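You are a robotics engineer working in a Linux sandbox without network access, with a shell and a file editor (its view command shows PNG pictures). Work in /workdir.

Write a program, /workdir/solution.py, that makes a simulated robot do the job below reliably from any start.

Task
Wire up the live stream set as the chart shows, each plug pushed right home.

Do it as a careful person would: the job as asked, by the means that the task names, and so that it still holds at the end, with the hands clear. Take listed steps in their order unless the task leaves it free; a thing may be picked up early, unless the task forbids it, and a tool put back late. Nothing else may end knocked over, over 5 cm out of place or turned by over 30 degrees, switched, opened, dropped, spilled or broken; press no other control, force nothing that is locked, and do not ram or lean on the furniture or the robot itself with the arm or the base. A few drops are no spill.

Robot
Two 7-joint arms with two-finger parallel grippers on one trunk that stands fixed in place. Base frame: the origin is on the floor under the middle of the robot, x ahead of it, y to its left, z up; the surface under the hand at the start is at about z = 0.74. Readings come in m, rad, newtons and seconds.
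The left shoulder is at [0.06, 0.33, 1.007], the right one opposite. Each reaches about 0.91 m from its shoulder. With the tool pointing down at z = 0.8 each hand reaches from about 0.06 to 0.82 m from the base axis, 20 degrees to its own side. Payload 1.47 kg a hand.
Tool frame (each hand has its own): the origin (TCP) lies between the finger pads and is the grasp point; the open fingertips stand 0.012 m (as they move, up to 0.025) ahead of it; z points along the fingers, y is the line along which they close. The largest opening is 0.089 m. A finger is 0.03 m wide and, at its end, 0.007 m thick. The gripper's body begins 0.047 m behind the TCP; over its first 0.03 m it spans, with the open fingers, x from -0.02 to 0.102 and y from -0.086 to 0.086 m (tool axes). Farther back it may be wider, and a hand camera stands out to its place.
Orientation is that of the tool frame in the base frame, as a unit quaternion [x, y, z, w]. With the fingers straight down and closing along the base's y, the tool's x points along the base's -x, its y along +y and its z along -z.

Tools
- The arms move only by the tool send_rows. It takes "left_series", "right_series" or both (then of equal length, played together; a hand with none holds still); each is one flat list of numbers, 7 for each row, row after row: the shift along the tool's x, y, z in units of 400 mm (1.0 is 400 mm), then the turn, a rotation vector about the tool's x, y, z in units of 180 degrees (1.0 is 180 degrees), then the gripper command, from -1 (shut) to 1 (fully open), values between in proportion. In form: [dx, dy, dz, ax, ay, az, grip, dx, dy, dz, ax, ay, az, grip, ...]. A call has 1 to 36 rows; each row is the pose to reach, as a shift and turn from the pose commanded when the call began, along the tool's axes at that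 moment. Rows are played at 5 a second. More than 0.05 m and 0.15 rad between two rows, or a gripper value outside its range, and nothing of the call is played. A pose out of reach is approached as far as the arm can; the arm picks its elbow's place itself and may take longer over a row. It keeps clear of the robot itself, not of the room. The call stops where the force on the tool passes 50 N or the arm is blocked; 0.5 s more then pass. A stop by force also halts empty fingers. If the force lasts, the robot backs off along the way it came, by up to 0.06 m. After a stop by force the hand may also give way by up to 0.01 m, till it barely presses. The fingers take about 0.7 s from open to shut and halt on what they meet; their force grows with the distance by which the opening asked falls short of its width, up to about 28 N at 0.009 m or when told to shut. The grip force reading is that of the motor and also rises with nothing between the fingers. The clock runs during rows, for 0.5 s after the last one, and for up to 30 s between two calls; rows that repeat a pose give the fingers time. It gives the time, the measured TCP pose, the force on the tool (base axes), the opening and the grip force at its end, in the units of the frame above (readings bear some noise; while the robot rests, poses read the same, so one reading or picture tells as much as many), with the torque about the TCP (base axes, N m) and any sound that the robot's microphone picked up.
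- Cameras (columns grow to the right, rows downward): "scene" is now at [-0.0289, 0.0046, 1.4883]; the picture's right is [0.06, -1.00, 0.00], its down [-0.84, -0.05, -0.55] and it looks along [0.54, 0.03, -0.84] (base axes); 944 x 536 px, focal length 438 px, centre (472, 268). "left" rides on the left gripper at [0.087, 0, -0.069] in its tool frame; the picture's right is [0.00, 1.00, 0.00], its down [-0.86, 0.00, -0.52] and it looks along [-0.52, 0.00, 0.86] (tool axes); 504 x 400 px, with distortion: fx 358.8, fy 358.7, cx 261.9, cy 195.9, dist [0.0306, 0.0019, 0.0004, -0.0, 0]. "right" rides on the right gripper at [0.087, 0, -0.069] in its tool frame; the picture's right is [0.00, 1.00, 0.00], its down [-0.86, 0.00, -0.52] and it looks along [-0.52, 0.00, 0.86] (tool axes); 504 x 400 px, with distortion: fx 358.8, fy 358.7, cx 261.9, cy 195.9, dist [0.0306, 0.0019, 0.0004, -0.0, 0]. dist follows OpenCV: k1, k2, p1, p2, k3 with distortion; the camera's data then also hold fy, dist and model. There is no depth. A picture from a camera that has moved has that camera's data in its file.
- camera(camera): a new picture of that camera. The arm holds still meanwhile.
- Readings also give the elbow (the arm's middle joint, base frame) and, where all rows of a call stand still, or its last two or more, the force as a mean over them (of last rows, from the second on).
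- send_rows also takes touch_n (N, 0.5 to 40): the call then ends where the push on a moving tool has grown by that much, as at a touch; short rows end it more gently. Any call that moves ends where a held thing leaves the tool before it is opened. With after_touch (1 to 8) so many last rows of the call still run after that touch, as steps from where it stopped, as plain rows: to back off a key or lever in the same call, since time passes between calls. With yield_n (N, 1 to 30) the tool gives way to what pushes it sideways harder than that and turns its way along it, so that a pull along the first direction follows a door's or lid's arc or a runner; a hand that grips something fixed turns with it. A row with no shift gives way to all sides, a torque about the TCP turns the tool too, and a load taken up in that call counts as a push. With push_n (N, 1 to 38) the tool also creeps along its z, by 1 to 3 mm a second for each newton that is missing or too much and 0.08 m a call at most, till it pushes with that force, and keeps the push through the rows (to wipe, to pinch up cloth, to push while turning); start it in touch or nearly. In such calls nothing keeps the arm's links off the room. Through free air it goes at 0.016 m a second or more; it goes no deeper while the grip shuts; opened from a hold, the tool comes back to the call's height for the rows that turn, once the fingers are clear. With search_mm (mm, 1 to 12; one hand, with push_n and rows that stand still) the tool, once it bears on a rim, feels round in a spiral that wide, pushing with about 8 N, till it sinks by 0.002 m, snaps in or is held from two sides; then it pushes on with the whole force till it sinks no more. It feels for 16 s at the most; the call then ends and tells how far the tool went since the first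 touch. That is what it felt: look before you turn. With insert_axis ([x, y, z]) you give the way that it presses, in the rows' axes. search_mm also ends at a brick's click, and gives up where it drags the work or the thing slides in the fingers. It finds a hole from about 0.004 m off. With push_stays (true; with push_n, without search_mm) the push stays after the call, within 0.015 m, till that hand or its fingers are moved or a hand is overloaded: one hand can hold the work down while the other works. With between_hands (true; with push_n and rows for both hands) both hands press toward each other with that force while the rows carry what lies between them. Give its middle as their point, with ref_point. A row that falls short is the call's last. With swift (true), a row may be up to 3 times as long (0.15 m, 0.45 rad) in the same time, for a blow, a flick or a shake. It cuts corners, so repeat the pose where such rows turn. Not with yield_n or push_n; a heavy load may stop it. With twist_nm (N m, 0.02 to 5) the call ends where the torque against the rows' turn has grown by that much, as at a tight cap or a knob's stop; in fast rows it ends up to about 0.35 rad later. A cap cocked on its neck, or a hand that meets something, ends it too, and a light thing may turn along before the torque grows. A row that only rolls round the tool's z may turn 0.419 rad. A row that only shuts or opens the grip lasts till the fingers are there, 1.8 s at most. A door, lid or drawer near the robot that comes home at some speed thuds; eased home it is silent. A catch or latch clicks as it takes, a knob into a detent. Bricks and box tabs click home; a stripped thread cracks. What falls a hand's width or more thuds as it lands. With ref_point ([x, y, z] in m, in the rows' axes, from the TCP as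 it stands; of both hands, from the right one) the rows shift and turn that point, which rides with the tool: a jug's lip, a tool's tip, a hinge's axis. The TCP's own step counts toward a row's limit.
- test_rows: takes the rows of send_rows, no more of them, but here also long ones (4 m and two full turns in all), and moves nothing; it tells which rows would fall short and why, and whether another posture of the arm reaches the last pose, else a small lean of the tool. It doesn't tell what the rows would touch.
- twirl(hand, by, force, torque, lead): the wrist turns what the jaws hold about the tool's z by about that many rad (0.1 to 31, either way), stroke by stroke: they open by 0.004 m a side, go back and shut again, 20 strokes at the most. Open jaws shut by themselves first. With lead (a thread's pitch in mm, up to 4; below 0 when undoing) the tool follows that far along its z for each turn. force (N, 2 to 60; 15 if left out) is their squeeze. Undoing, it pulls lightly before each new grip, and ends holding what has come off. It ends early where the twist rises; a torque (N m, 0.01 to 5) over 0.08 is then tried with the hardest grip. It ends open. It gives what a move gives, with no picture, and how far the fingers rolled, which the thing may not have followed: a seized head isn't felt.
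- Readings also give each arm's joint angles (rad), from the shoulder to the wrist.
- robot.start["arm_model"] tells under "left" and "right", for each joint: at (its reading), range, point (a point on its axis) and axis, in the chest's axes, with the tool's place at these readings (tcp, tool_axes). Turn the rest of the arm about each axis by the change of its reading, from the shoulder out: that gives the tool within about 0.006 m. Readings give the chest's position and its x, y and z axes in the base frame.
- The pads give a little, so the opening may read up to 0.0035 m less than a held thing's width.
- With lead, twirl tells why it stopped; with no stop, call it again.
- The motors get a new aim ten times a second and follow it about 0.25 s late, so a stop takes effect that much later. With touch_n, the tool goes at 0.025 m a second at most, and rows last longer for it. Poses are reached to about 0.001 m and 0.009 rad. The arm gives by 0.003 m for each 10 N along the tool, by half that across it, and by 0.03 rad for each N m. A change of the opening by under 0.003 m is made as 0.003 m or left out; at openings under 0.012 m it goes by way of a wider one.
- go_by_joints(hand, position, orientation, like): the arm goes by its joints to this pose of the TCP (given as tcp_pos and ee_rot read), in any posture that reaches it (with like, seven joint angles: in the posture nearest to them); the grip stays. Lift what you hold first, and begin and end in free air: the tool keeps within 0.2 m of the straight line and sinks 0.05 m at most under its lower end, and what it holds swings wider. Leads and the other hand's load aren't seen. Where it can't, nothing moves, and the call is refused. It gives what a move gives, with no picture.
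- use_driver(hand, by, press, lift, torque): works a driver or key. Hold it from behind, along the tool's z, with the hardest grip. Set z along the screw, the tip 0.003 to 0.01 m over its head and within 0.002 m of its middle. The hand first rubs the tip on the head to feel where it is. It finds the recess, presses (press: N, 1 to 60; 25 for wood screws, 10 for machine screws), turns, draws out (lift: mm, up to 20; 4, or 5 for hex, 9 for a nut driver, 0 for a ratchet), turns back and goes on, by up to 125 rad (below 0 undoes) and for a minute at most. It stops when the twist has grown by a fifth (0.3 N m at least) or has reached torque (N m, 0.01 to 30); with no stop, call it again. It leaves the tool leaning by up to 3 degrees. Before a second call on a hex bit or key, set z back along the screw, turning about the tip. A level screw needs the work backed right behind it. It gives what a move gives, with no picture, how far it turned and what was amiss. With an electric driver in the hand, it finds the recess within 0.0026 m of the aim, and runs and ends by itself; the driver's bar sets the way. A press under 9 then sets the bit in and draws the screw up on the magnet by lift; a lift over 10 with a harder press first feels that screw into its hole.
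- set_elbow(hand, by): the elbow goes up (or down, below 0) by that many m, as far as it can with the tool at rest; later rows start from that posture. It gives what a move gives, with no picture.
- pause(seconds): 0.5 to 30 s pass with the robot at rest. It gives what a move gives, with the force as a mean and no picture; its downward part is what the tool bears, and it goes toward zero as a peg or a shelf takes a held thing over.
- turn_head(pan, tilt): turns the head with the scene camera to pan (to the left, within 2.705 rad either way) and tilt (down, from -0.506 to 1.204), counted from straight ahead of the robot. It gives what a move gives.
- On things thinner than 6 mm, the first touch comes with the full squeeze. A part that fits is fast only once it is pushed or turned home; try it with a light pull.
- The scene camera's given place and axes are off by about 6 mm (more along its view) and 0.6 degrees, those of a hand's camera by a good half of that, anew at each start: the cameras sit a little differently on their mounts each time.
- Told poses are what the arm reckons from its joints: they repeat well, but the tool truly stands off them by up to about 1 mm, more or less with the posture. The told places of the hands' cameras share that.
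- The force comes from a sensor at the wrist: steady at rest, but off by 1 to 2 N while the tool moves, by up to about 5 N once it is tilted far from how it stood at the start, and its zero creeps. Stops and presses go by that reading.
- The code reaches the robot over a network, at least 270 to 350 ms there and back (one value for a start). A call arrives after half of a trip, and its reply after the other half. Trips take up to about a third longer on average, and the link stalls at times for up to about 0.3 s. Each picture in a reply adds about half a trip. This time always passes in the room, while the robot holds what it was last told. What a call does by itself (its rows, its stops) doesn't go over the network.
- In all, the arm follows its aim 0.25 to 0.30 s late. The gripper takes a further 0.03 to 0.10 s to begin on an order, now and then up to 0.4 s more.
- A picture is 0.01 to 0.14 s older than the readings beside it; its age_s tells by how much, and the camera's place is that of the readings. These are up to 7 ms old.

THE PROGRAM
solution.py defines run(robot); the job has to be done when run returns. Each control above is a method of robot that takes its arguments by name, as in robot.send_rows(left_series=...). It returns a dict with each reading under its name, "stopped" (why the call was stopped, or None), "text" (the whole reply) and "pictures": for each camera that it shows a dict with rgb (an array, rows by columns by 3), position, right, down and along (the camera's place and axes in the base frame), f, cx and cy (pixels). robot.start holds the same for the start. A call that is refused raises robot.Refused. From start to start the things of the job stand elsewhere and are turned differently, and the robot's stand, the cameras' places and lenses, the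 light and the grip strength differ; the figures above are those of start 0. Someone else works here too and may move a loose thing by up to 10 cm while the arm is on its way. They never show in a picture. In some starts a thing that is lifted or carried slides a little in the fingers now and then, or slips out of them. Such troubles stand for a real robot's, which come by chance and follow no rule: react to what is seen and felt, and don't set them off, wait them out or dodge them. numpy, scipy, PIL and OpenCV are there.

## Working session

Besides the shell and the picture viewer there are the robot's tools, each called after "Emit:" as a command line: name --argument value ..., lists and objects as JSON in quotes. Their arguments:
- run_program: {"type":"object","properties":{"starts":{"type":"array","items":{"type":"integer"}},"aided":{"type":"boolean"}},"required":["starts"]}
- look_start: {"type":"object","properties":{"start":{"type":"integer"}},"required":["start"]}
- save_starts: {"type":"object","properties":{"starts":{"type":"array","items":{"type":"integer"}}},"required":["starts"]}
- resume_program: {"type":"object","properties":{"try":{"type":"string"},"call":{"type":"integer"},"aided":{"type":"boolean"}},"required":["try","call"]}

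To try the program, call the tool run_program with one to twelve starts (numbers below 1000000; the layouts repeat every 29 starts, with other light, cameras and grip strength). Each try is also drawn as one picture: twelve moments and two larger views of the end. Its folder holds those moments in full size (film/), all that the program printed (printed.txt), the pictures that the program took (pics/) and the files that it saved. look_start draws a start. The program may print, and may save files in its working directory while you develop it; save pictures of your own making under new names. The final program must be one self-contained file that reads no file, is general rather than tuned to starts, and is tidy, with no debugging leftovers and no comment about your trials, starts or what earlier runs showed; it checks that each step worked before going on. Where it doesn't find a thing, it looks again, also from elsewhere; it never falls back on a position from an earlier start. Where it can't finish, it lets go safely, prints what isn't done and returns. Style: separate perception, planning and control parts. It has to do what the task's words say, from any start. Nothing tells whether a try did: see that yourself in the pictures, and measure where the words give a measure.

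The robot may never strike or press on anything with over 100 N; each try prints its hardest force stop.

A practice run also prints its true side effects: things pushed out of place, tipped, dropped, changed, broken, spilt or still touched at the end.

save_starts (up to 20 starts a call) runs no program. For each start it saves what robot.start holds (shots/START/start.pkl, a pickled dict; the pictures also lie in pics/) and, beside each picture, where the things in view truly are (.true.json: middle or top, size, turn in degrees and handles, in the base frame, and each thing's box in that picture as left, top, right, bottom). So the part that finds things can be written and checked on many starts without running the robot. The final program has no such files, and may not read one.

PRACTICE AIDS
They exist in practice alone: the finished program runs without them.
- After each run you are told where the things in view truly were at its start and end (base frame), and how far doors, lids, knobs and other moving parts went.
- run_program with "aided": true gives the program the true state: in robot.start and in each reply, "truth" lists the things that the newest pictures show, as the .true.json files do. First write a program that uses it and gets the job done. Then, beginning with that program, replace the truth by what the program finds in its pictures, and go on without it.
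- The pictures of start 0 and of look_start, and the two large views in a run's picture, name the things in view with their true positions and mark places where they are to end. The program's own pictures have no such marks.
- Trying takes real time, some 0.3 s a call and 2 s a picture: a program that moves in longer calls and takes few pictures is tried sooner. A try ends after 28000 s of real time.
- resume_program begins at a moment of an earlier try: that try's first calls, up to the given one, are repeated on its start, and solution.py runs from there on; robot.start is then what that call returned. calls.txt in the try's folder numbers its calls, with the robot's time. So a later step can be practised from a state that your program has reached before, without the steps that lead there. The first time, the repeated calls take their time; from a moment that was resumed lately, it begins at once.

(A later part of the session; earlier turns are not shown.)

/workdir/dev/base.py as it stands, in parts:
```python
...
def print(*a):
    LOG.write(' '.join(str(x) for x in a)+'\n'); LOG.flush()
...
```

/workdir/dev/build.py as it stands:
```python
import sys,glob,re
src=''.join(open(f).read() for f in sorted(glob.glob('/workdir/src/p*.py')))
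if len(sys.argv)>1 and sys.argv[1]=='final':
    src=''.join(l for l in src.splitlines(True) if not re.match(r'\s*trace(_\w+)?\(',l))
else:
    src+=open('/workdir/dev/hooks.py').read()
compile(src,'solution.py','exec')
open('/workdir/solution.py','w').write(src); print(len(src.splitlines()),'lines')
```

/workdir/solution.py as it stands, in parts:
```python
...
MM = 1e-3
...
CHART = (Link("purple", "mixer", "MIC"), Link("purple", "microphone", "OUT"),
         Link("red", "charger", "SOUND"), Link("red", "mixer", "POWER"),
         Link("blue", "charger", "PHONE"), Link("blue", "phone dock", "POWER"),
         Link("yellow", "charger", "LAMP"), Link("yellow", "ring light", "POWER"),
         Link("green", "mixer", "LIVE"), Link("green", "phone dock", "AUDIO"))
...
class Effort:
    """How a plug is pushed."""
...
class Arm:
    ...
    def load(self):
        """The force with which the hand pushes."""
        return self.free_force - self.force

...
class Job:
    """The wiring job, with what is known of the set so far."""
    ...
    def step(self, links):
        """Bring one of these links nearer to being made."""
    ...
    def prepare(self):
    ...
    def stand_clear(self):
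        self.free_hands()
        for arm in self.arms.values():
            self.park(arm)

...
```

```bash
cd /workdir; sed -n 341,680p src/p5_control.py
```

```text
            for place, arm in product(places[:9:4], self.arms_for(link)):
                goal = grasp.hand_at(place)
                if clearance(goal, 0.03, self.obstacles) > 5 * MM and arm.can_reach([grasp.pose, goal]):
                    return arm, grasp, place
        return None

    def close_on(self, arm, grasp):
        self.travel(arm, grasp.pose.shifted(0.025 * UP), opening=grasp.opening, settle=2)
        if np.linalg.norm((arm.pose.pos - grasp.pose.pos)[:2]) > 5 * MM:
            raise Setback("the hand doesn't get there")
        arm.feel_through(grasp.pose, force=6)
        if arm.pose.pos[2] - grasp.pose.pos[2] > 2 * MM:
            raise Setback("the fingers came down on something")
        arm.grip(0.0)
        trace("  width", mm(arm.opening), "z", mm(arm.pose.pos[2] - grasp.pose.pos[2]))
        if arm.opening < 1 * MM:
            raise Setback("the fingers shut on nothing")

    def pick_up(self, arm, plug, grasp):
        """Take a plug firmly. Returns the grasp as it has turned out."""
        self.close_on(arm, grasp)
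        if abs(arm.opening - plug.kind.width) > 1 * MM:
            raise Setback("the fingers didn't shut on the plug alone")
        expected = (arm.pose @ grasp.hold).shifted(UP * (grasp.pose.pos[2] - arm.pose.pos[2]))
        held = measure_held(arm.look(), plug.at(expected), 0.3)
        if held is None:
            raise Setback("the plug isn't seen between the fingers")
        return replace(grasp, hold=arm.pose.inverse() @ held.pose)

    def put_down(self, arm, grasp, place):
        goal = grasp.hand_at(place)
        goal = Pose(np.r_[goal.pos[:2], TABLE_Z + FINGER_LENGTH + 3 * MM], goal.axes)
        self.travel(arm, goal.shifted(0.015 * UP), step=0.025)
        arm.feel_through(goal, force=4)
        self.let_go(arm)

    def lay_out(self, arm, link, plug, views):
        """Move a plug that can't be taken firmly as it lies: by its body if that is free, else by its cord."""
        cords = cord_tops(views, plug, 0.06)
        plan = self.plan_laying_out(link, plug, cords)
        if plan is None or not plan[1].free:
            views = views + self.look_about(arm, plug.pose.to_outer([-0.10, 0.0, 0.0]), PLUG_LOOKS)
            cords = cord_tops(views, plug, 0.14)
            plan = self.plan_laying_out(link, plug, cords)
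        if plan is None:
            raise Setback("no hand can take the plug")
        arm, grasp, place = plan
        trace_grasp(link, arm, plug, grasp, place, cords)
        self.close_on(arm, grasp)
        self.put_down(arm, grasp, place)

    # ---- Plugging it in

    def sight_socket(self, arm, link, grasp):
        """Carry the plug to its socket, and measure the device from beside it, where the fingers hide little."""
        for left in (0.05, -0.05, 0.07):
            before = self.seat(link).ahead(-link.kind.pin_length - 0.02, left * SIDE[arm.name])
            self.travel(arm, kept_clear(raised(grasp.hand_at(before)), self.obstacles), step=0.03)
            view, known = arm.look(), self.devices[link.device]
            device = measure_device(view, known, 0.11)
            trace("  sight", dev(known), dev(device))
            if device is not None:
                self.devices[link.device] = device
                if np.hypot(device.x - known.x, device.y - known.y) < 0.015:
                    return view
        raise Setback("the socket isn't where it was seen")

    def check_hold(self, arm, link, grasp, view):
        expected = self.seated(link).at(arm.pose @ grasp.hold)
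        held = measure_held(view, expected, 2.0)
        if held is None or abs(arm.opening - link.kind.width) > 1 * MM:
            raise Setback("the plug has slipped")
        slid, tipped = np.linalg.norm(held.middle - expected.middle), expected.pose.change_to(held.pose)[4]
        if slid > 3 * MM or abs(tipped) > 7 * DEG:
            raise Setback("the plug has slid in the fingers")

    def felt_gap(self, arm, link, grasp):
        return -self.seat(link).to_inner((arm.pose @ grasp.hold).pos)[0]

    def watch_gap(self, arm, link, grasp, reference):
        """Look how far the held plug is from home. The reference is a view and the device as it stood in it."""
        view, (earlier, device) = arm.look(), reference
        creep = front_creep(earlier, view, device, link.label)
        if creep is not None:
            device = replace(device, x=device.x + creep[0], y=device.y + creep[1])
        else:
            device, _ = refine_front(view, self.devices[link.device], (4 * MM, 2.5 * MM), 1 * DEG)
        self.devices[link.device] = device or self.devices[link.device]
        felt = self.felt_gap(arm, link, grasp)
        seen = measure_gap(view, self.seated(link), felt)
        trace("  watch creep", creep is not None and mm(creep[:2]), dev(device), "felt", mm(felt), "seen", seen and mm(seen), "snap", arm.snapped)
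        return felt if seen is None else seen

    def push(self, arm, link, grasp, force, advance, swings, rocking):
        load = arm.shift_for(force * self.seat(link).axes[:, 0])
        poses = stroke(link.kind, arm.aim @ grasp.hold, load, advance, swings, rocking)
        if arm.play([grasp.hand_at(pose) for pose in poses]):
            raise Setback("the push was stopped")

    def work_in(self, arm, link, grasp, reference, effort, gap):
        """Rock and push the held plug on till it snaps home, sticks or its device gives way. Returns the gap left."""
        start, level = self.seat(link).pos, 0
        progress = 4 * MM if link.kind.is_round and effort is GENTLE else 1 * MM
        for _ in range(10):
            advance = np.clip(progress, 0.0, max(gap, 0.0)) + 0.8 * MM
            self.push(arm, link, grasp, effort.forces[level], advance, 3, effort.rocking)
            if arm.snapped:
                self.push(arm, link, grasp, min(np.linalg.norm(arm.load), effort.forces[0]), 0.8 * MM, 1, effort.rocking)
            before, gap = gap, self.watch_gap(arm, link, grasp, reference)
            progress = before - gap
            level += progress < 0.5 * MM
            crept = np.linalg.norm(self.seat(link).pos - start)
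            if arm.snapped or level == len(effort.forces) or crept > effort.creep or gap < -4 * MM:
                break
        if arm.snapped or (effort is STEADIED and level == len(effort.forces) and gap < 1.5 * MM):
            self.felt_home.add(link)
        return gap

    def plan_steadying(self, arm, link, grasp, gap):
        """How far to roll the held plug away from the other hand, and where that can hold the device down; or None."""
        helper, device = self.other(arm), self.devices[link.device]
        for roll in np.array((0.45, 0.25, 0.0) if link.kind.is_round else (0.0,)) * SIDE[helper.name]:
            home = self.seat(link).rolled(roll)
            poses = [grasp.hand_at(pose) for pose in (home.ahead(-gap), *rocked_poses(link.kind, home, STEADIED.rocking))]
            if arm.can_reach(poses):
                taken = np.vstack([pose.to_outer(hand_points(link.kind.width)) for pose in poses])
                for pose in islice(steadying_poses(helper.name, device, link.label, self.obstacles, taken), 20):
                    path = interpolate(helper.name, approach(helper.name, pose), 0.08, 0.25)
                    if helper.can_reach([*path, pose.shifted(-0.015 * UP)]):
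                        trace_hold(link, helper, device, roll, pose, taken)
                        return roll, pose
        return None

    def steady(self, helper, pose):
        """Set a hand's shut fingers on a device and press it onto the table. Tells whether that worked."""
        _, ready, hover = approach(helper.name, pose)
        helper.move(ready, opening=0.0, settle=2)
        if helper.feel_through(hover, force=8, step=0.02) or np.linalg.norm(helper.pose.pos - hover.pos) > 4 * MM:
            return False
        helper.free_force = helper.force
        touched = helper.feel_through(pose.shifted(-8 * MM * UP), force=4)
        trace("  steady touch", touched, mm(helper.pose.pos - pose.pos))
        return abs(helper.pose.pos[2] - pose.pos[2]) < 6 * MM and helper.press(-STEADYING_FORCE * UP)

    def leave_device(self, helper, pose):
        parking, ready, _ = approach(helper.name, pose)
        helper.relax()
        helper.move(helper.aim.shifted(0.02 * UP), step=0.01, settle=0)
        helper.move(ready, parking, settle=0)
        helper.grip(MAX_OPENING)
        helper.mend_posture()

    def work_home(self, arm, link, grasp, earlier):
        """Push the held plug home, if need be while the other hand holds its device. Returns the gap that is left."""
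        reference = earlier, self.devices[link.device]
        gap = self.work_in(arm, link, grasp, reference, GENTLE, self.felt_gap(arm, link, grasp))
        if link in self.felt_home or not has_entered(link.kind, gap):
            return gap
        arm.relax()
        plan = self.plan_steadying(arm, link, grasp, gap)
        if plan is not None:
            (roll, pose), helper, plug = plan, self.other(arm), arm.aim @ grasp.hold
            arm.play([grasp.hand_at(plug.rolled(angle)) for angle in np.linspace(0.0, roll, 6)])
            try:
                if self.steady(helper, pose):
                    return self.work_in(arm, link, grasp, reference, STEADIED, gap)
            finally:
                arm.relax()
                self.leave_device(helper, pose)
                arm.play([grasp.hand_at((arm.aim @ grasp.hold).rolled(-angle)) for angle in np.linspace(0.0, roll, 6)])
        return self.work_in(arm, link, grasp, reference, UNSTEADIED, gap)

    def plug_in(self, arm, link, grasp):
        kind, sighted = link.kind, None
        for offset in AIM_OFFSETS:
            way = []
            if sighted is None or np.linalg.norm(self.seat(link).pos - sighted) > 2 * MM:
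                self.check_hold(arm, link, grasp, self.sight_socket(arm, link, grasp))
                sighted = self.seat(link).pos
                way.append(raised(grasp.hand_at(self.seat(link).ahead(-kind.pin_length - 13 * MM))))
            far, near, close, home = (grasp.hand_at(self.seat(link).ahead(-gap, *offset))
                                      for gap in (*(kind.pin_length + np.array([13, 6, 3]) * MM), 0.0))
            arm.move(*way, far, near, step=0.02, settle=2)
            view = arm.look()
            self.check_hold(arm, link, grasp, view)
            arm.snapped = False
            arm.feel_through(close, home, force=6)
            gap = self.felt_gap(arm, link, grasp)
            trace("  touch", mm(offset), "depth", mm(kind.pin_length - gap), "at", mm(self.seat(link).to_inner((arm.pose @ grasp.hold).pos)))
            if has_entered(kind, gap) or kind is USB_C:
                gap = self.work_home(arm, link, grasp, view)
            if link in self.felt_home or stays_in(kind, gap):
                self.gaps[link] = 0.0 if link in self.felt_home else max(gap, HOME_GAP)
                self.let_go(arm)
                return
            arm.move(far, step=5 * MM, settle=0)
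        raise Setback("the plug doesn't find the socket")

    def lay_aside(self, arm, link, grasp):
        """Put a plug that is still in the fingers back on the table."""
        if arm.opening > 6 * MM:
            arm.move(arm.aim.shifted(-0.015 * heading(arm.aim.yaw)), step=5 * MM, settle=0)
            places = resting_places(self.scene, self.seated(link), grasp, self.seat(link), self.obstacles)
            self.put_down(arm, grasp, places[0] if places else grasp.pose @ grasp.hold)

    def connect(self, link, rough):
        """Take a loose plug to its socket."""
        looker = self.arms[hand_for(self.seat(link).pos + rough.middle)]
        plug, views = self.examine(looker, rough)
        if plug.kind is not link.kind:
            link = next(other for other in self.empty_links(link.lead) if other.kind is plug.kind)
        cords = cord_tops(views, plug, 0.06)
        plan = self.plan_firm_grasp(link, plug, cords)
        if plan is None:
            self.lay_out(looker, link, plug, views)
            raise Setback("the plug had to be laid out first")
        arm, grasp = plan
        trace_grasp(link, arm, plug, grasp, None, cords)
        grasp = self.pick_up(arm, plug, grasp)
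        try:
            self.plug_in(arm, link, grasp)
        except Setback:
            self.lay_aside(arm, link, grasp)
            raise

    # ---- Checking

    def inspect(self, link):
        """Look how far a plug is in its socket, and note it."""
        for distance, left in ((0.03, 0.0), (0.04, 0.04), (0.04, -0.04)):
            seat = self.seat(link)
            pose = front_look_pose(seat.ahead(0.0, left).pos, seat.yaw, distance, self.obstacles)
            view = self.look_from(self.arms[hand_for(seat.pos)], pose)
            device = measure_device(view, self.devices[link.device], 0.03)
            trace("inspect", link, dev(self.devices[link.device]), dev(device))
            if device is None:
                continue
            self.devices[link.device] = device
            gaps = (measure_gap(view, self.seated(link), expected)
                    for expected in (self.gaps[link], *np.arange(0.0, link.kind.pin_length, 4 * MM)))
            gap = next((gap for gap in gaps if gap is not None), None)
            if gap is not None:
                self.gaps[link] = max(gap, 0.0)
                if gap > LOOSENED_GAP:
                    self.felt_home.discard(link)
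                return
        if device is None:
            raise Setback("the socket can't be seen")
        del self.gaps[link]
        self.felt_home.discard(link)

    def press_again(self, link):
        """Grip a plug that is partly in its socket, and work it home."""
        self.inspect(link)
        if self.gaps.get(link, 0.0) < HOME_GAP:
            return
        arm, plug = self.arms_for(link)[0], self.seat(link).ahead(-self.gaps[link])
        for lean in LEANS:
            grasp = socket_grasp(link.kind, plug, lean)
            if arm.can_reach([grasp.hand_at(pose) for pose in rocked_poses(link.kind, self.seat(link))]):
                break
        self.close_on(arm, grasp)
        arm.snapped = False
        self.gaps[link] = max(self.work_home(arm, link, grasp, arm.look()), HOME_GAP)
        self.let_go(arm)

    # ---- The whole job

    def attempt(self, links, action, *arguments):
        """Do a step for some links and return its result. After a setback, count it and free the hands."""
        try:
            return action(*arguments)
        except Setback as setback:
            trace("SETBACK", [str(link) for link in links], setback)
            self.setbacks.update(links)
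            self.free_hands()
        return None

    def free_hands(self):
        for arm in self.arms.values():
            if arm.pose.pos[2] < TRAVEL_Z - 5 * MM or arm.asked_opening == 0.0:
                self.let_go(arm)
            if arm.asked_opening < MAX_OPENING:
                self.withdraw(arm)

    def step(self, links):
        """Bring one of these links nearer to being made."""
        started = [link for link in links if link in self.gaps]
        if started:
            self.setbacks[started[0]] += 3
            self.attempt([], self.press_again, started[0])
            return
        choice = self.attempt(links, self.choose_plug, links)
        if choice is not None:
            link, plug = choice
            trace("NEXT", link)
            self.attempt([link], self.connect, link, plug)
            self.doubts.append(plug)

    def prepare(self):
        self.robot.turn_head(pan=0.0, tilt=0.9)
        for arm in self.arms.values():
            arm.move(level_hand([0.38, 0.30 * SIDE[arm.name], 0.98]), settle=0)
        for arm in self.arms.values():
            arm.calibrate()
        self.look_at_scene()
        self.survey(DEVICES)

    def stand_clear(self):
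        self.free_hands()
        for arm in self.arms.values():
            self.park(arm)

    def do(self):
        self.prepare()
        checked = False
        while True:
            links = [link for link in self.unfinished() if self.setbacks[link] < MAX_SETBACKS]
            if links:
                self.step(links)
                checked = False
            elif checked:
                return
            else:
                self.attempt([], self.look_round)
                for link in sorted(self.gaps, key=lambda link: -self.seat(link).pos[1]):
                    self.attempt([link], self.inspect, link)
                checked = True


def run(robot):
    job = Job(robot)
    for stage in (job.do, job.stand_clear):
        try:
            stage()
        except (Setback, robot.Refused) as trouble:
            print("Stopped:", trouble)
    for link in job.unfinished():
        print("Not done:", link)
```

```bash
cd /workdir; nproc; cat > dev/x3.py <<'EOF'


GENTLE = Effort((5.0,), 1.0, 2 * MM)
def run(robot):
    job = Job(robot)
    job.prepare()
    for link in (CHART[4], CHART[8], CHART[9]):
        for _ in range(3):
            if link not in job.gaps:
                job.step([link])
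    job.stand_clear()
    print(job.gaps, job.felt_home)
EOF
python3 dev/build.py; cat dev/x3.py >> solution.py; python3 - <<'EOF'
import pickle,glob
f=glob.glob('/workdir/shots/*/start.pkl')[0]
s=pickle.load(open(f,'rb')); print([k for k in s])
EOF
```

```text
2
1951 lines
['stopped', 'text', 'time', 'left_tcp_pos', 'left_ee_rot', 'left_contact_force', 'left_ft_torque', 'left_width', 'left_gripper_force', 'left_joint angles', 'left_elbow', 'right_tcp_pos', 'right_ee_rot', 'right_contact_force', 'right_ft_torque', 'right_width', 'right_gripper_force', 'right_joint angles', 'right_elbow', 'chest position', 'chest axes', 'head pan, tilt', 'pictures', 'arm_model']
```

Emit:
run_program --starts '[1,4,5,8]'

```text
start 1: the program ran to its end; ended at 278 s after 128 calls; force stops 0; side effects: none; picture: runs/020_start1/film.png
truly, at the start (base frame, m): purple lead middle [0.533, 0.426, 0.743]; purple plug middle [0.67, 0.407, 0.747], turned -121.0 degrees; purple plug middle [0.614, 0.314, 0.747], turned -121.0 degrees; red lead middle [0.495, 0.146, 0.743]; red plug middle [0.61, 0.202, 0.745], turned -88.0 degrees; red plug middle [0.613, 0.094, 0.745], turned -88.0 degrees; green lead middle [0.454, 0.107, 0.745]; green plug middle [0.575, 0.162, 0.746], turned -87.0 degrees; green plug middle [0.572, 0.049, 0.746], turned -93.0 degrees; blue lead middle [0.479, -0.006, 0.743]; blue plug middle [0.607, 0.0, 0.745], turned -107.0 degrees; blue plug middle [0.568, -0.099, 0.745], turned -113.0 degrees; yellow lead middle [0.385, -0.268, 0.741]; yellow plug middle [0.512, -0.249, 0.746], turned -106.0 degrees; yellow plug middle [0.483, -0.352, 0.746], turned -106.0 degrees; ring light middle [0.745, -0.354, 0.929], turned -94.0 degrees
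truly, at the end (base frame, m): purple lead middle [0.533, 0.426, 0.743]; purple plug middle [0.67, 0.407, 0.747], turned -121.0 degrees; purple plug middle [0.614, 0.314, 0.747], turned -121.0 degrees; red lead middle [0.495, 0.146, 0.743]; red plug middle [0.61, 0.202, 0.745], turned -88.0 degrees; red plug middle [0.613, 0.094, 0.745], turned -88.0 degrees; green lead middle [0.589, -0.016, 0.761]; green plug middle [0.713, 0.112, 0.774], turned -80.0 degrees; green plug middle [0.667, -0.153, 0.774], turned -90.0 degrees; blue lead middle [0.509, -0.016, 0.749]; blue plug middle [0.658, -0.02, 0.774], turned -96.0 degrees; blue plug middle [0.567, -0.099, 0.745], turned -108.0 degrees; yellow lead middle [0.385, -0.268, 0.741]; yellow plug middle [0.512, -0.249, 0.746], turned -106.0 degrees; yellow plug middle [0.483, -0.352, 0.746], turned -106.0 degrees
{Link(lead='blue', device='charger', label='PHONE'): 0.0, Link(lead='green', device='mixer', label='LIVE'): 0.0, Link(lead='green', device='phone dock', label='AUDIO'): 0.0} {Link(lead='green', device='mixer', label='LIVE'), Link(lead='green', device='phone dock', label='AUDIO'), Link(lead='blue', device='charger', label='PHONE')}

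start 4: the program ran to its end; ended at 335 s after 149 calls; force stops 0; side effects: none; picture: runs/020_start4/film.png
truly, at the start (base frame, m): purple lead middle [0.328, 0.192, 0.743]; purple plug middle [0.454, 0.248, 0.747], turned -89.0 degrees; purple plug middle [0.456, 0.14, 0.747], turned -89.0 degrees; red lead middle [0.415, -0.085, 0.744]; red plug middle [0.472, 0.016, 0.745], turned -64.0 degrees; red plug middle [0.559, -0.073, 0.745], turned -65.0 degrees; green lead middle [0.35, -0.103, 0.743]; green plug middle [0.473, -0.057, 0.746], turned -92.0 degrees; green plug middle [0.465, -0.165, 0.746], turned -94.0 degrees; blue lead middle [0.414, -0.246, 0.743]; blue plug middle [0.534, -0.201, 0.745], turned -95.0 degrees; blue plug middle [0.526, -0.309, 0.745], turned -95.0 degrees; yellow lead middle [0.377, -0.369, 0.743]; yellow plug middle [0.506, -0.372, 0.746], turned -116.0 degrees; yellow plug middle [0.459, -0.469, 0.746], turned -116.0 degrees; phone dock middle [0.633, -0.286, 0.844], turned -93.0 degrees
truly, at the end (base frame, m): purple lead middle [0.328, 0.192, 0.743]; purple plug middle [0.454, 0.248, 0.747], turned -89.0 degrees; purple plug middle [0.456, 0.14, 0.747], turned -89.0 degrees; red lead middle [0.417, -0.075, 0.743]; red plug middle [0.482, 0.028, 0.745], turned -62.0 degrees; red plug middle [0.558, -0.071, 0.745], turned -72.0 degrees; green lead middle [0.487, -0.102, 0.755]; green plug middle [0.599, 0.027, 0.774], turned -97.0 degrees; green plug middle [0.563, -0.252, 0.774], turned -94.0 degrees; blue lead middle [0.456, -0.178, 0.751]; blue plug middle [0.592, -0.115, 0.774], turned -88.0 degrees; blue plug middle [0.53, -0.305, 0.745], turned -126.0 degrees; yellow lead middle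 [0.377, -0.369, 0.743]; yellow plug middle [0.506, -0.372, 0.746], turned -116.0 degrees; yellow plug middle [0.459, -0.469, 0.746], turned -116.0 degrees; ring light middle [0.658, -0.45, 0.929], turned -91.0 degrees
{Link(lead='blue', device='charger', label='PHONE'): 0.0, Link(lead='green', device='mixer', label='LIVE'): 0.0, Link(lead='green', device='phone dock', label='AUDIO'): 0.0} {Link(lead='green', device='phone dock', label='AUDIO'), Link(lead='green', device='mixer', label='LIVE'), Link(lead='blue', device='charger', label='PHONE')}

start 5: the program ran to its end; ended at 524 s after 245 calls; force stops 0; side effects: none; picture: runs/020_start5/film.png
truly, at the start (base frame, m): purple lead middle [0.505, 0.294, 0.743]; purple plug middle [0.627, 0.357, 0.747], turned -85.0 degrees; purple plug middle [0.638, 0.249, 0.747], turned -86.0 degrees; red lead middle [0.488, 0.242, 0.743]; red plug middle [0.607, 0.291, 0.745], turned -92.0 degrees; red plug middle [0.6, 0.183, 0.745], turned -93.0 degrees; green lead middle [0.491, 0.055, 0.743]; green plug middle [0.621, 0.037, 0.746], turned -122.0 degrees; green plug middle [0.563, -0.054, 0.746], turned -122.0 degrees; blue lead middle [0.496, -0.205, 0.743]; blue plug middle [0.609, -0.145, 0.745], turned -87.0 degrees; blue plug middle [0.615, -0.253, 0.745], turned -87.0 degrees; yellow lead middle [0.384, -0.161, 0.74]; yellow plug middle [0.516, -0.136, 0.746], turned -102.0 degrees; yellow plug middle [0.478, -0.244, 0.747], turned -103.0 degrees; phone dock middle [0.75, -0.19, 0.844], turned -90.0 degrees
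truly, at the end (base frame, m): purple lead middle [0.505, 0.294, 0.743]; purple plug middle [0.627, 0.357, 0.747], turned -85.0 degrees; purple plug middle [0.638, 0.249, 0.747], turned -86.0 degrees; red lead middle [0.488, 0.242, 0.743]; red plug middle [0.607, 0.291, 0.745], turned -92.0 degrees; red plug middle [0.6, 0.183, 0.745], turned -93.0 degrees; green lead middle [0.598, -0.025, 0.756]; green plug middle [0.715, 0.11, 0.774], turned -77.0 degrees; green plug middle [0.677, -0.165, 0.774], turned -89.0 degrees; blue lead middle [0.567, -0.078, 0.754]; blue plug middle [0.704, -0.01, 0.774], turned -105.0 degrees; blue plug middle [0.619, -0.235, 0.745], turned -140.0 degrees; yellow lead middle [0.442, -0.14, 0.743]; yellow plug middle [0.536, -0.086, 0.747], turned -89.0 degrees; yellow plug middle [0.574, -0.14, 0.747], turned -71.0 degrees
{Link(lead='blue', device='charger', label='PHONE'): 0.0, Link(lead='green', device='mixer', label='LIVE'): 0.0, Link(lead='green', device='phone dock', label='AUDIO'): 0.0} {Link(lead='green', device='mixer', label='LIVE'), Link(lead='blue', device='charger', label='PHONE'), Link(lead='green', device='phone dock', label='AUDIO')}

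start 8: the program ran to its end; ended at 387 s after 184 calls; force stops 0; side effects: none; picture: runs/020_start8/film.png
truly, at the start (base frame, m): purple lead middle [0.418, 0.126, 0.744]; purple plug middle [0.544, 0.19, 0.747], turned -81.0 degrees; purple plug middle [0.547, 0.085, 0.747], turned -87.0 degrees; red lead middle [0.474, 0.189, 0.743]; red plug middle [0.588, 0.248, 0.745], turned -88.0 degrees; red plug middle [0.591, 0.14, 0.745], turned -88.0 degrees; green lead middle [0.432, -0.057, 0.743]; green plug middle [0.547, -0.003, 0.746], turned -93.0 degrees; green plug middle [0.554, -0.112, 0.746], turned -90.0 degrees; blue lead middle [0.399, -0.092, 0.743]; blue plug middle [0.523, -0.049, 0.745], turned -92.0 degrees; blue plug middle [0.507, -0.155, 0.745], turned -99.0 degrees; yellow lead middle [0.4, -0.307, 0.743]; yellow plug middle [0.485, -0.21, 0.746], turned -66.0 degrees; yellow plug middle [0.529, -0.308, 0.746], turned -66.0 degrees; mixer middle [0.719, 0.131, 0.779], turned -88.0 degrees
truly, at the end (base frame, m): purple lead middle [0.418, 0.126, 0.744]; purple plug middle [0.544, 0.19, 0.747], turned -81.0 degrees; purple plug middle [0.547, 0.085, 0.747], turned -87.0 degrees; red lead middle [0.474, 0.189, 0.743]; red plug middle [0.588, 0.248, 0.745], turned -88.0 degrees; red plug middle [0.591, 0.14, 0.745], turned -88.0 degrees; green lead middle [0.545, -0.074, 0.755]; green plug middle [0.648, 0.063, 0.774], turned -88.0 degrees; green plug middle [0.636, -0.213, 0.774], turned -87.0 degrees; blue lead middle [0.528, -0.053, 0.752]; blue plug middle [0.693, -0.067, 0.774], turned -92.0 degrees; blue plug middle [0.517, -0.18, 0.745], turned -145.0 degrees; yellow lead middle [0.4, -0.307,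 0.743]; yellow plug middle [0.485, -0.21, 0.746], turned -66.0 degrees; yellow plug middle [0.529, -0.308, 0.746], turned -66.0 degrees; ring light middle [0.705, -0.395, 0.929], turned -90.0 degrees
{Link(lead='blue', device='charger', label='PHONE'): 0.0, Link(lead='green', device='mixer', label='LIVE'): 0.0, Link(lead='green', device='phone dock', label='AUDIO'): 0.0} {Link(lead='green', device='mixer', label='LIVE'), Link(lead='green', device='phone dock', label='AUDIO'), Link(lead='blue', device='charger', label='PHONE')}
```

```bash
cd /workdir; for s in 1 4; do echo == $s; grep -v '^      [.v]' runs/020_start$s/log.txt | grep -v 'rank\|loose\|      test' | cut -c1-200; done
```

```text
== 1
calibrate left [0.6, 1.5, -0.8] [146.96631 147.94775 129.28125]
calibrate right [0.2, -2.0, -2.0] [176.33789 171.89111 155.62158]
device microphone (737.4, 353.8, 0.0) (735.2, 355.7, 3.1)
device mixer (716.0, 176.7, 10.0) (711.9, 178.7, 9.1)
device charger (676.1, -23.1, -10.0) (674.6, -22.8, -6.2)
device phone dock (680.0, -182.5, 0.0) (678.5, -179.8, -0.4)
device ring light (682.4, -353.7, 0.0) (679.5, -350.4, -4.2)
scene fix [-0.1, 0.4, 0.2] [-0.1, -0.1, -0.0]
  changed microphone 0.0
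  changed mixer 0.0
  changed charger 0.0
  changed phone dock 0.0
  changed ring light 0.0
NEXT blue lead to charger PHONE
  measure USB-C 0.49 [-1.0, 0.1, 1.9] [0.0, 2.7, 0.6]
  measure USB-A 0.67 [0.0, 0.0, -0.0] [1.3, -0.3, -0.1]
  examined USB-A [608.1, -1.2, 745.1] -17.9 rough off [1.9, -0.8, 0.0]
  grasp blue lead to charger PHONE right firm cost 1.0 open 28.0 angles [-17.9, 0.0, 0.0] hold [20.0, 0.0, -21.4] place None
  width 17.8 z 0.1
  held 0.51 [0.3, -0.4, 0.0] [0.0, -0.3, -0.5]
  sight (674.6, -22.8, -6.2) (673.6, -22.9, -6.1)
  held 0.56 [-0.1, 0.3, -0.0] [-0.0, -1.2, 0.1]
  held 0.55 [-0.1, 0.0, -0.0] [0.0, -1.1, 0.1]
  touch [0.0, 0.0] depth 1.4 at [-6.6, 0.8, 0.2]
  held 0.55 [0.9, -0.0, -0.0] [-0.0, -5.0, 0.0]
  touch [0.0, 1.5] depth 1.8 at [-6.2, -0.2, 0.2]
  creep 0.83 0.34
  gap fit 0.49 [-1.9, -0.3, -0.0] [0.5, -4.8, 0.3]
  watch creep [0.6, 0.1] (674.2, -22.8, -6.1) felt 2.9 seen 1.9 snap False
  creep 0.84 0.34
  gap fit 0.48 [-1.7, -0.7, -0.1] [0.1, -0.3, -0.5]
  watch creep [0.5, 0.3] (674.2, -22.5, -6.1) felt -1.7 seen 1.7 snap False
  hold blue lead to charger PHONE left roll 0.0 spot [69.9, 66.2] z [0.   0.64 0.77] cam [-1.  0.  0.] room 24.9
  steady touch True [-0.2, 0.7, -2.1]
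  creep 0.82 0.34
  gap fit 0.44 [-0.2, -0.7, -0.1] [-0.1, 3.0, -0.4]
  watch creep [0.8, 0.0] (674.4, -22.8, -6.1) felt -3.8 seen 0.2 snap True
  changed microphone 0.0
  changed mixer 0.0
  changed charger 0.03
  changed phone dock 0.0
  changed ring light 0.0
NEXT green lead to mixer LIVE
  measure mini jack 0.7 [0.0, -0.0, -0.1] [-0.0, 2.5, -0.1]
  examined mini jack [572.1, 162.1, 746.0] 2.8 rough off [1.9, -2.1, -0.0]
  grasp green lead to mixer LIVE left firm cost 1.0 open 22.0 angles [2.8, 0.0, 0.0] hold [20.0, -0.0, -20.5] place None
  width 11.9 z 0.7
  held 0.58 [0.3, -0.4, -0.0] [-0.0, 0.0, -0.3]
  sight (711.9, 178.7, 9.1) (712.1, 178.8, 9.1)
  held 0.59 [0.7, 0.2, -0.0] [-0.0, -0.1, 0.3]
  held 0.56 [1.0, 0.2, -0.0] [-0.0, 1.0, 0.2]
  touch [0.0, 0.0] depth 9.7 at [-4.3, -0.2, -0.4]
  creep 0.92 0.27
  gap fit 0.52 [1.2, 0.1, -0.0] [-0.0, 0.7, 0.3]
  watch creep [0.5, 0.0] (712.6, 178.8, 9.1) felt -0.8 seen -1.2 snap True
  changed microphone 0.0
  changed mixer 0.0
  changed charger 0.0
  changed phone dock 0.0
  changed ring light 0.0
NEXT green lead to phone dock AUDIO
  measure mini jack 0.69 [0.2, -0.0, -0.5] [0.0, 1.2, 0.1]
  examined mini jack [580.5, 34.2, 746.0] -13.3 rough off [1.5, -0.2, 0.0]
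  grasp green lead to phone dock AUDIO right firm cost 1.0 open 22.0 angles [-13.3, 0.0, 0.0] hold [20.0, 0.0, -20.5] place None
  width 11.9 z 0.1
  held 0.64 [-0.3, -0.4, -0.0] [-0.0, 0.2, -0.6]
  sight (678.5, -179.8, -0.4) (677.9, -179.8, -0.1)
  held 0.6 [0.2, -0.1, -0.0] [-0.0, 0.9, 0.1]
  held 0.56 [0.6, 0.1, -0.0] [-0.0, 1.3, 0.5]
  touch [0.0, 0.0] depth 9.0 at [-5.0, -0.0, -0.1]
  creep 0.89 0.25
  gap fit 0.47 [-1.8, -0.1, -0.1] [-0.2, 1.7, 0.3]
  watch creep [0.2, 0.9] (678.1, -178.9, -0.1) felt 1.6 seen 1.8 snap False
  creep 0.84 0.25
  gap fit 0.45 [0.7, -0.2, -0.1] [-0.2, 0.7, 0.3]
  watch creep [0.8, 1.3] (678.7, -178.5, -0.1) felt 0.0 seen -0.7 snap True
== 4
calibrate left [-0.7, -3.7, -2.2] [189.74219 184.625   164.47656]
calibrate right [0.2, 3.0, 1.7] [206.67432 199.31934 176.     ]
device microphone (646.7, 273.5, 30.0) (625.7, 265.8, 28.9)
device mixer (640.3, 97.6, -10.0) (618.4, 93.6, -8.7)
device charger (631.3, -111.9, 0.0) (607.8, -114.7, 1.3)
device phone dock (597.8, -284.0, 0.0) (572.1, -282.3, -3.1)
device ring light (620.0, -452.5, 0.0) (592.6, -448.6, -1.0)
scene fix [0.6, 4.6, -0.7] [-0.7, 0.1, 0.4]
  changed microphone 0.0
  changed mixer 0.0
  changed charger 0.0
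  changed phone dock 0.0
  changed ring light 0.0
NEXT blue lead to charger PHONE
  measure USB-A 0.64 [-0.1, -0.0, 0.1] [0.2, 0.6, -0.1]
  measure USB-C 0.53 [-1.5, 0.5, 2.7] [-6.4, 2.4, 0.2]
  examined USB-A [533.9, -201.1, 745.1] -4.6 rough off [2.1, -0.9, -0.0]
  grasp blue lead to charger PHONE right firm cost 1.0 open 28.0 angles [-4.6, 0.0, 0.0] hold [20.0, -0.0, -21.4] place None
  width 18.0 z 0.1
  held 0.56 [-0.2, -0.2, -0.0] [0.0, -0.3, -0.3]
  sight (607.8, -114.7, 1.3) (607.0, -114.8, 1.3)
  held 0.6 [0.5, 0.0, -0.0] [0.0, -2.9, 0.3]
  held 0.54 [0.2, -0.4, -0.0] [0.0, -0.6, -0.0]
  touch [0.0, 0.0] depth 4.3 at [-3.7, 0.0, -0.2]
  creep 0.82 0.33
  gap fit 0.52 [-2.4, -0.4, -0.0] [0.5, -0.7, -0.4]
  watch creep [0.4, 0.3] (607.5, -114.5, 1.3) felt 2.7 seen 2.4 snap False
  creep 0.83 0.33
  gap fit 0.51 [-0.8, -0.5, -0.1] [-0.1, -2.3, -0.6]
  watch creep [0.3, -0.0] (607.3, -114.8, 1.3) felt 1.2 seen 0.8 snap False
  creep 0.84 0.33
  gap fit 0.52 [0.6, -0.8, -0.1] [0.2, -0.1, -0.9]
  watch creep [0.7, 0.1] (607.7, -114.7, 1.3) felt -0.7 seen -0.6 snap True
  changed microphone 0.0
  changed mixer 0.0
  changed charger 0.02
  changed phone dock 0.0
  changed ring light 0.0
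NEXT green lead to mixer LIVE
  measure mini jack 0.68 [0.1, -0.0, -0.3] [0.0, 2.6, -0.0]
  examined mini jack [469.9, -57.2, 746.0] -2.0 rough off [2.1, -0.8, -0.0]
  grasp green lead to mixer LIVE right firm cost 1.0 open 22.0 angles [-2.0, 0.0, 0.0] hold [20.0, 0.0, -20.5] place None
  width 12.0 z 0.4
  held 0.53 [-0.0, -0.2, -0.0] [-0.0, 0.2, -0.2]
  sight (618.4, 93.6, -8.7) (617.7, 93.2, -8.8)
  held 0.58 [-0.1, 0.3, -0.0] [0.0, 0.5, 0.2]
  held 0.54 [0.3, 0.4, -0.0] [0.0, 0.2, 0.1]
  touch [0.0, 0.0] depth 6.2 at [-7.8, -0.2, -0.3]
  creep 0.89 0.25
  gap fit 0.51 [-4.6, 0.6, -0.1] [0.1, 1.7, 0.3]
  watch creep [0.1, -0.2] (617.8, 92.9, -8.8) felt 3.8 seen 4.6 snap False
  creep 0.89 0.25
  gap fit 0.48 [-3.7, 0.6, -0.1] [-0.0, 1.6, 0.4]
  watch creep [0.9, -1.5] (618.6, 91.7, -8.8) felt 2.8 seen 3.7 snap False
  creep 0.88 0.25
  gap fit 0.48 [-3.2, 0.9, -0.1] [0.0, 2.3, 0.4]
  watch creep [1.1, -2.8] (618.8, 90.4, -8.8) felt 2.0 seen 3.2 snap False
  hold green lead to mixer LIVE left roll 0.45 spot [8.0, -0.0] z [-0.41  0.49  0.77] cam [-0.9  -0.12 -0.41] room 28.8
  steady touch True [0.2, -0.1, -1.7]
  creep 0.86 0.25
  gap fit 0.52 [-2.2, 1.1, -0.1] [-0.1, 0.7, 1.3]
  watch creep [1.1, -2.8] (618.8, 90.4, -8.8) felt 1.6 seen 2.2 snap False
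  creep 0.88 0.25
  gap fit 0.56 [-0.8, 1.1, -0.1] [-0.2, 0.5, 1.7]
  watch creep [0.9, -2.8] (618.6, 90.4, -8.8) felt 0.3 seen 0.8 snap False
  creep 0.89 0.25
  gap fit 0.44 [2.4, 1.2, -0.0] [-0.1, -0.6, 1.3]
  watch creep [1.3, -2.7] (619.0, 90.5, -8.8) felt -2.4 seen -2.4 snap True
  changed microphone 0.0
  changed mixer 0.01
  changed charger 0.0
  changed phone dock 0.0
  changed ring light 0.0
NEXT green lead to phone dock AUDIO
  measure mini jack 0.71 [0.2, -0.1, -0.6] [0.0, 2.7, 0.2]
  examined mini jack [466.8, -174.5, 746.0] -26.1 rough off [1.2, -1.5, 0.0]
  grasp green lead to phone dock AUDIO right firm cost 1.0 open 22.0 angles [-26.1, 0.0, 0.0] hold [20.0, -0.0, -20.5] place None
  width 11.6 z 0.2
  held 0.56 [0.3, -0.2, -0.0] [0.0, 0.2, -0.1]
  sight (572.1, -282.3, -3.1) (571.4, -282.6, -3.0)
  held 0.53 [-0.2, 0.1, -0.0] [-0.0, 0.6, -0.1]
  held 0.5 [-0.4, 0.2, -0.0] [0.0, 1.6, -0.0]
  touch [0.0, 0.0] depth 7.3 at [-6.7, 0.2, -0.1]
  creep 0.87 0.21
  gap fit 0.48 [-3.8, 0.4, -0.0] [0.1, 0.1, 0.4]
  watch creep [0.7, 0.1] (572.2, -282.5, -3.0) felt 4.1 seen 3.8 snap False
  creep 0.85 0.21
  gap fit 0.49 [-1.8, 0.3, -0.0] [0.1, 0.3, 0.7]
  watch creep [0.9, 2.2] (572.3, -280.4, -3.0) felt 1.4 seen 1.8 snap False
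  hold green lead to phone dock AUDIO left roll 0.45 spot [31.0, 47.0] z [-0.32  0.88  0.34] cam [-0.21 -0.42  0.88] room 18.5
  creep 0.83 0.21
  gap fit 0.48 [0.0, 0.3, -0.0] [0.1, -1.0, 0.4]
  watch creep [0.2, 3.9] (571.6, -278.7, -3.0) felt 0.1 seen -0.0 snap False
  creep 0.77 0.21
  gap fit 0.44 [1.6, 0.1, -0.0] [0.1, 0.2, -0.0]
  watch creep [0.2, 5.8] (571.6, -276.8, -3.0) felt -2.4 seen -1.6 snap True
```

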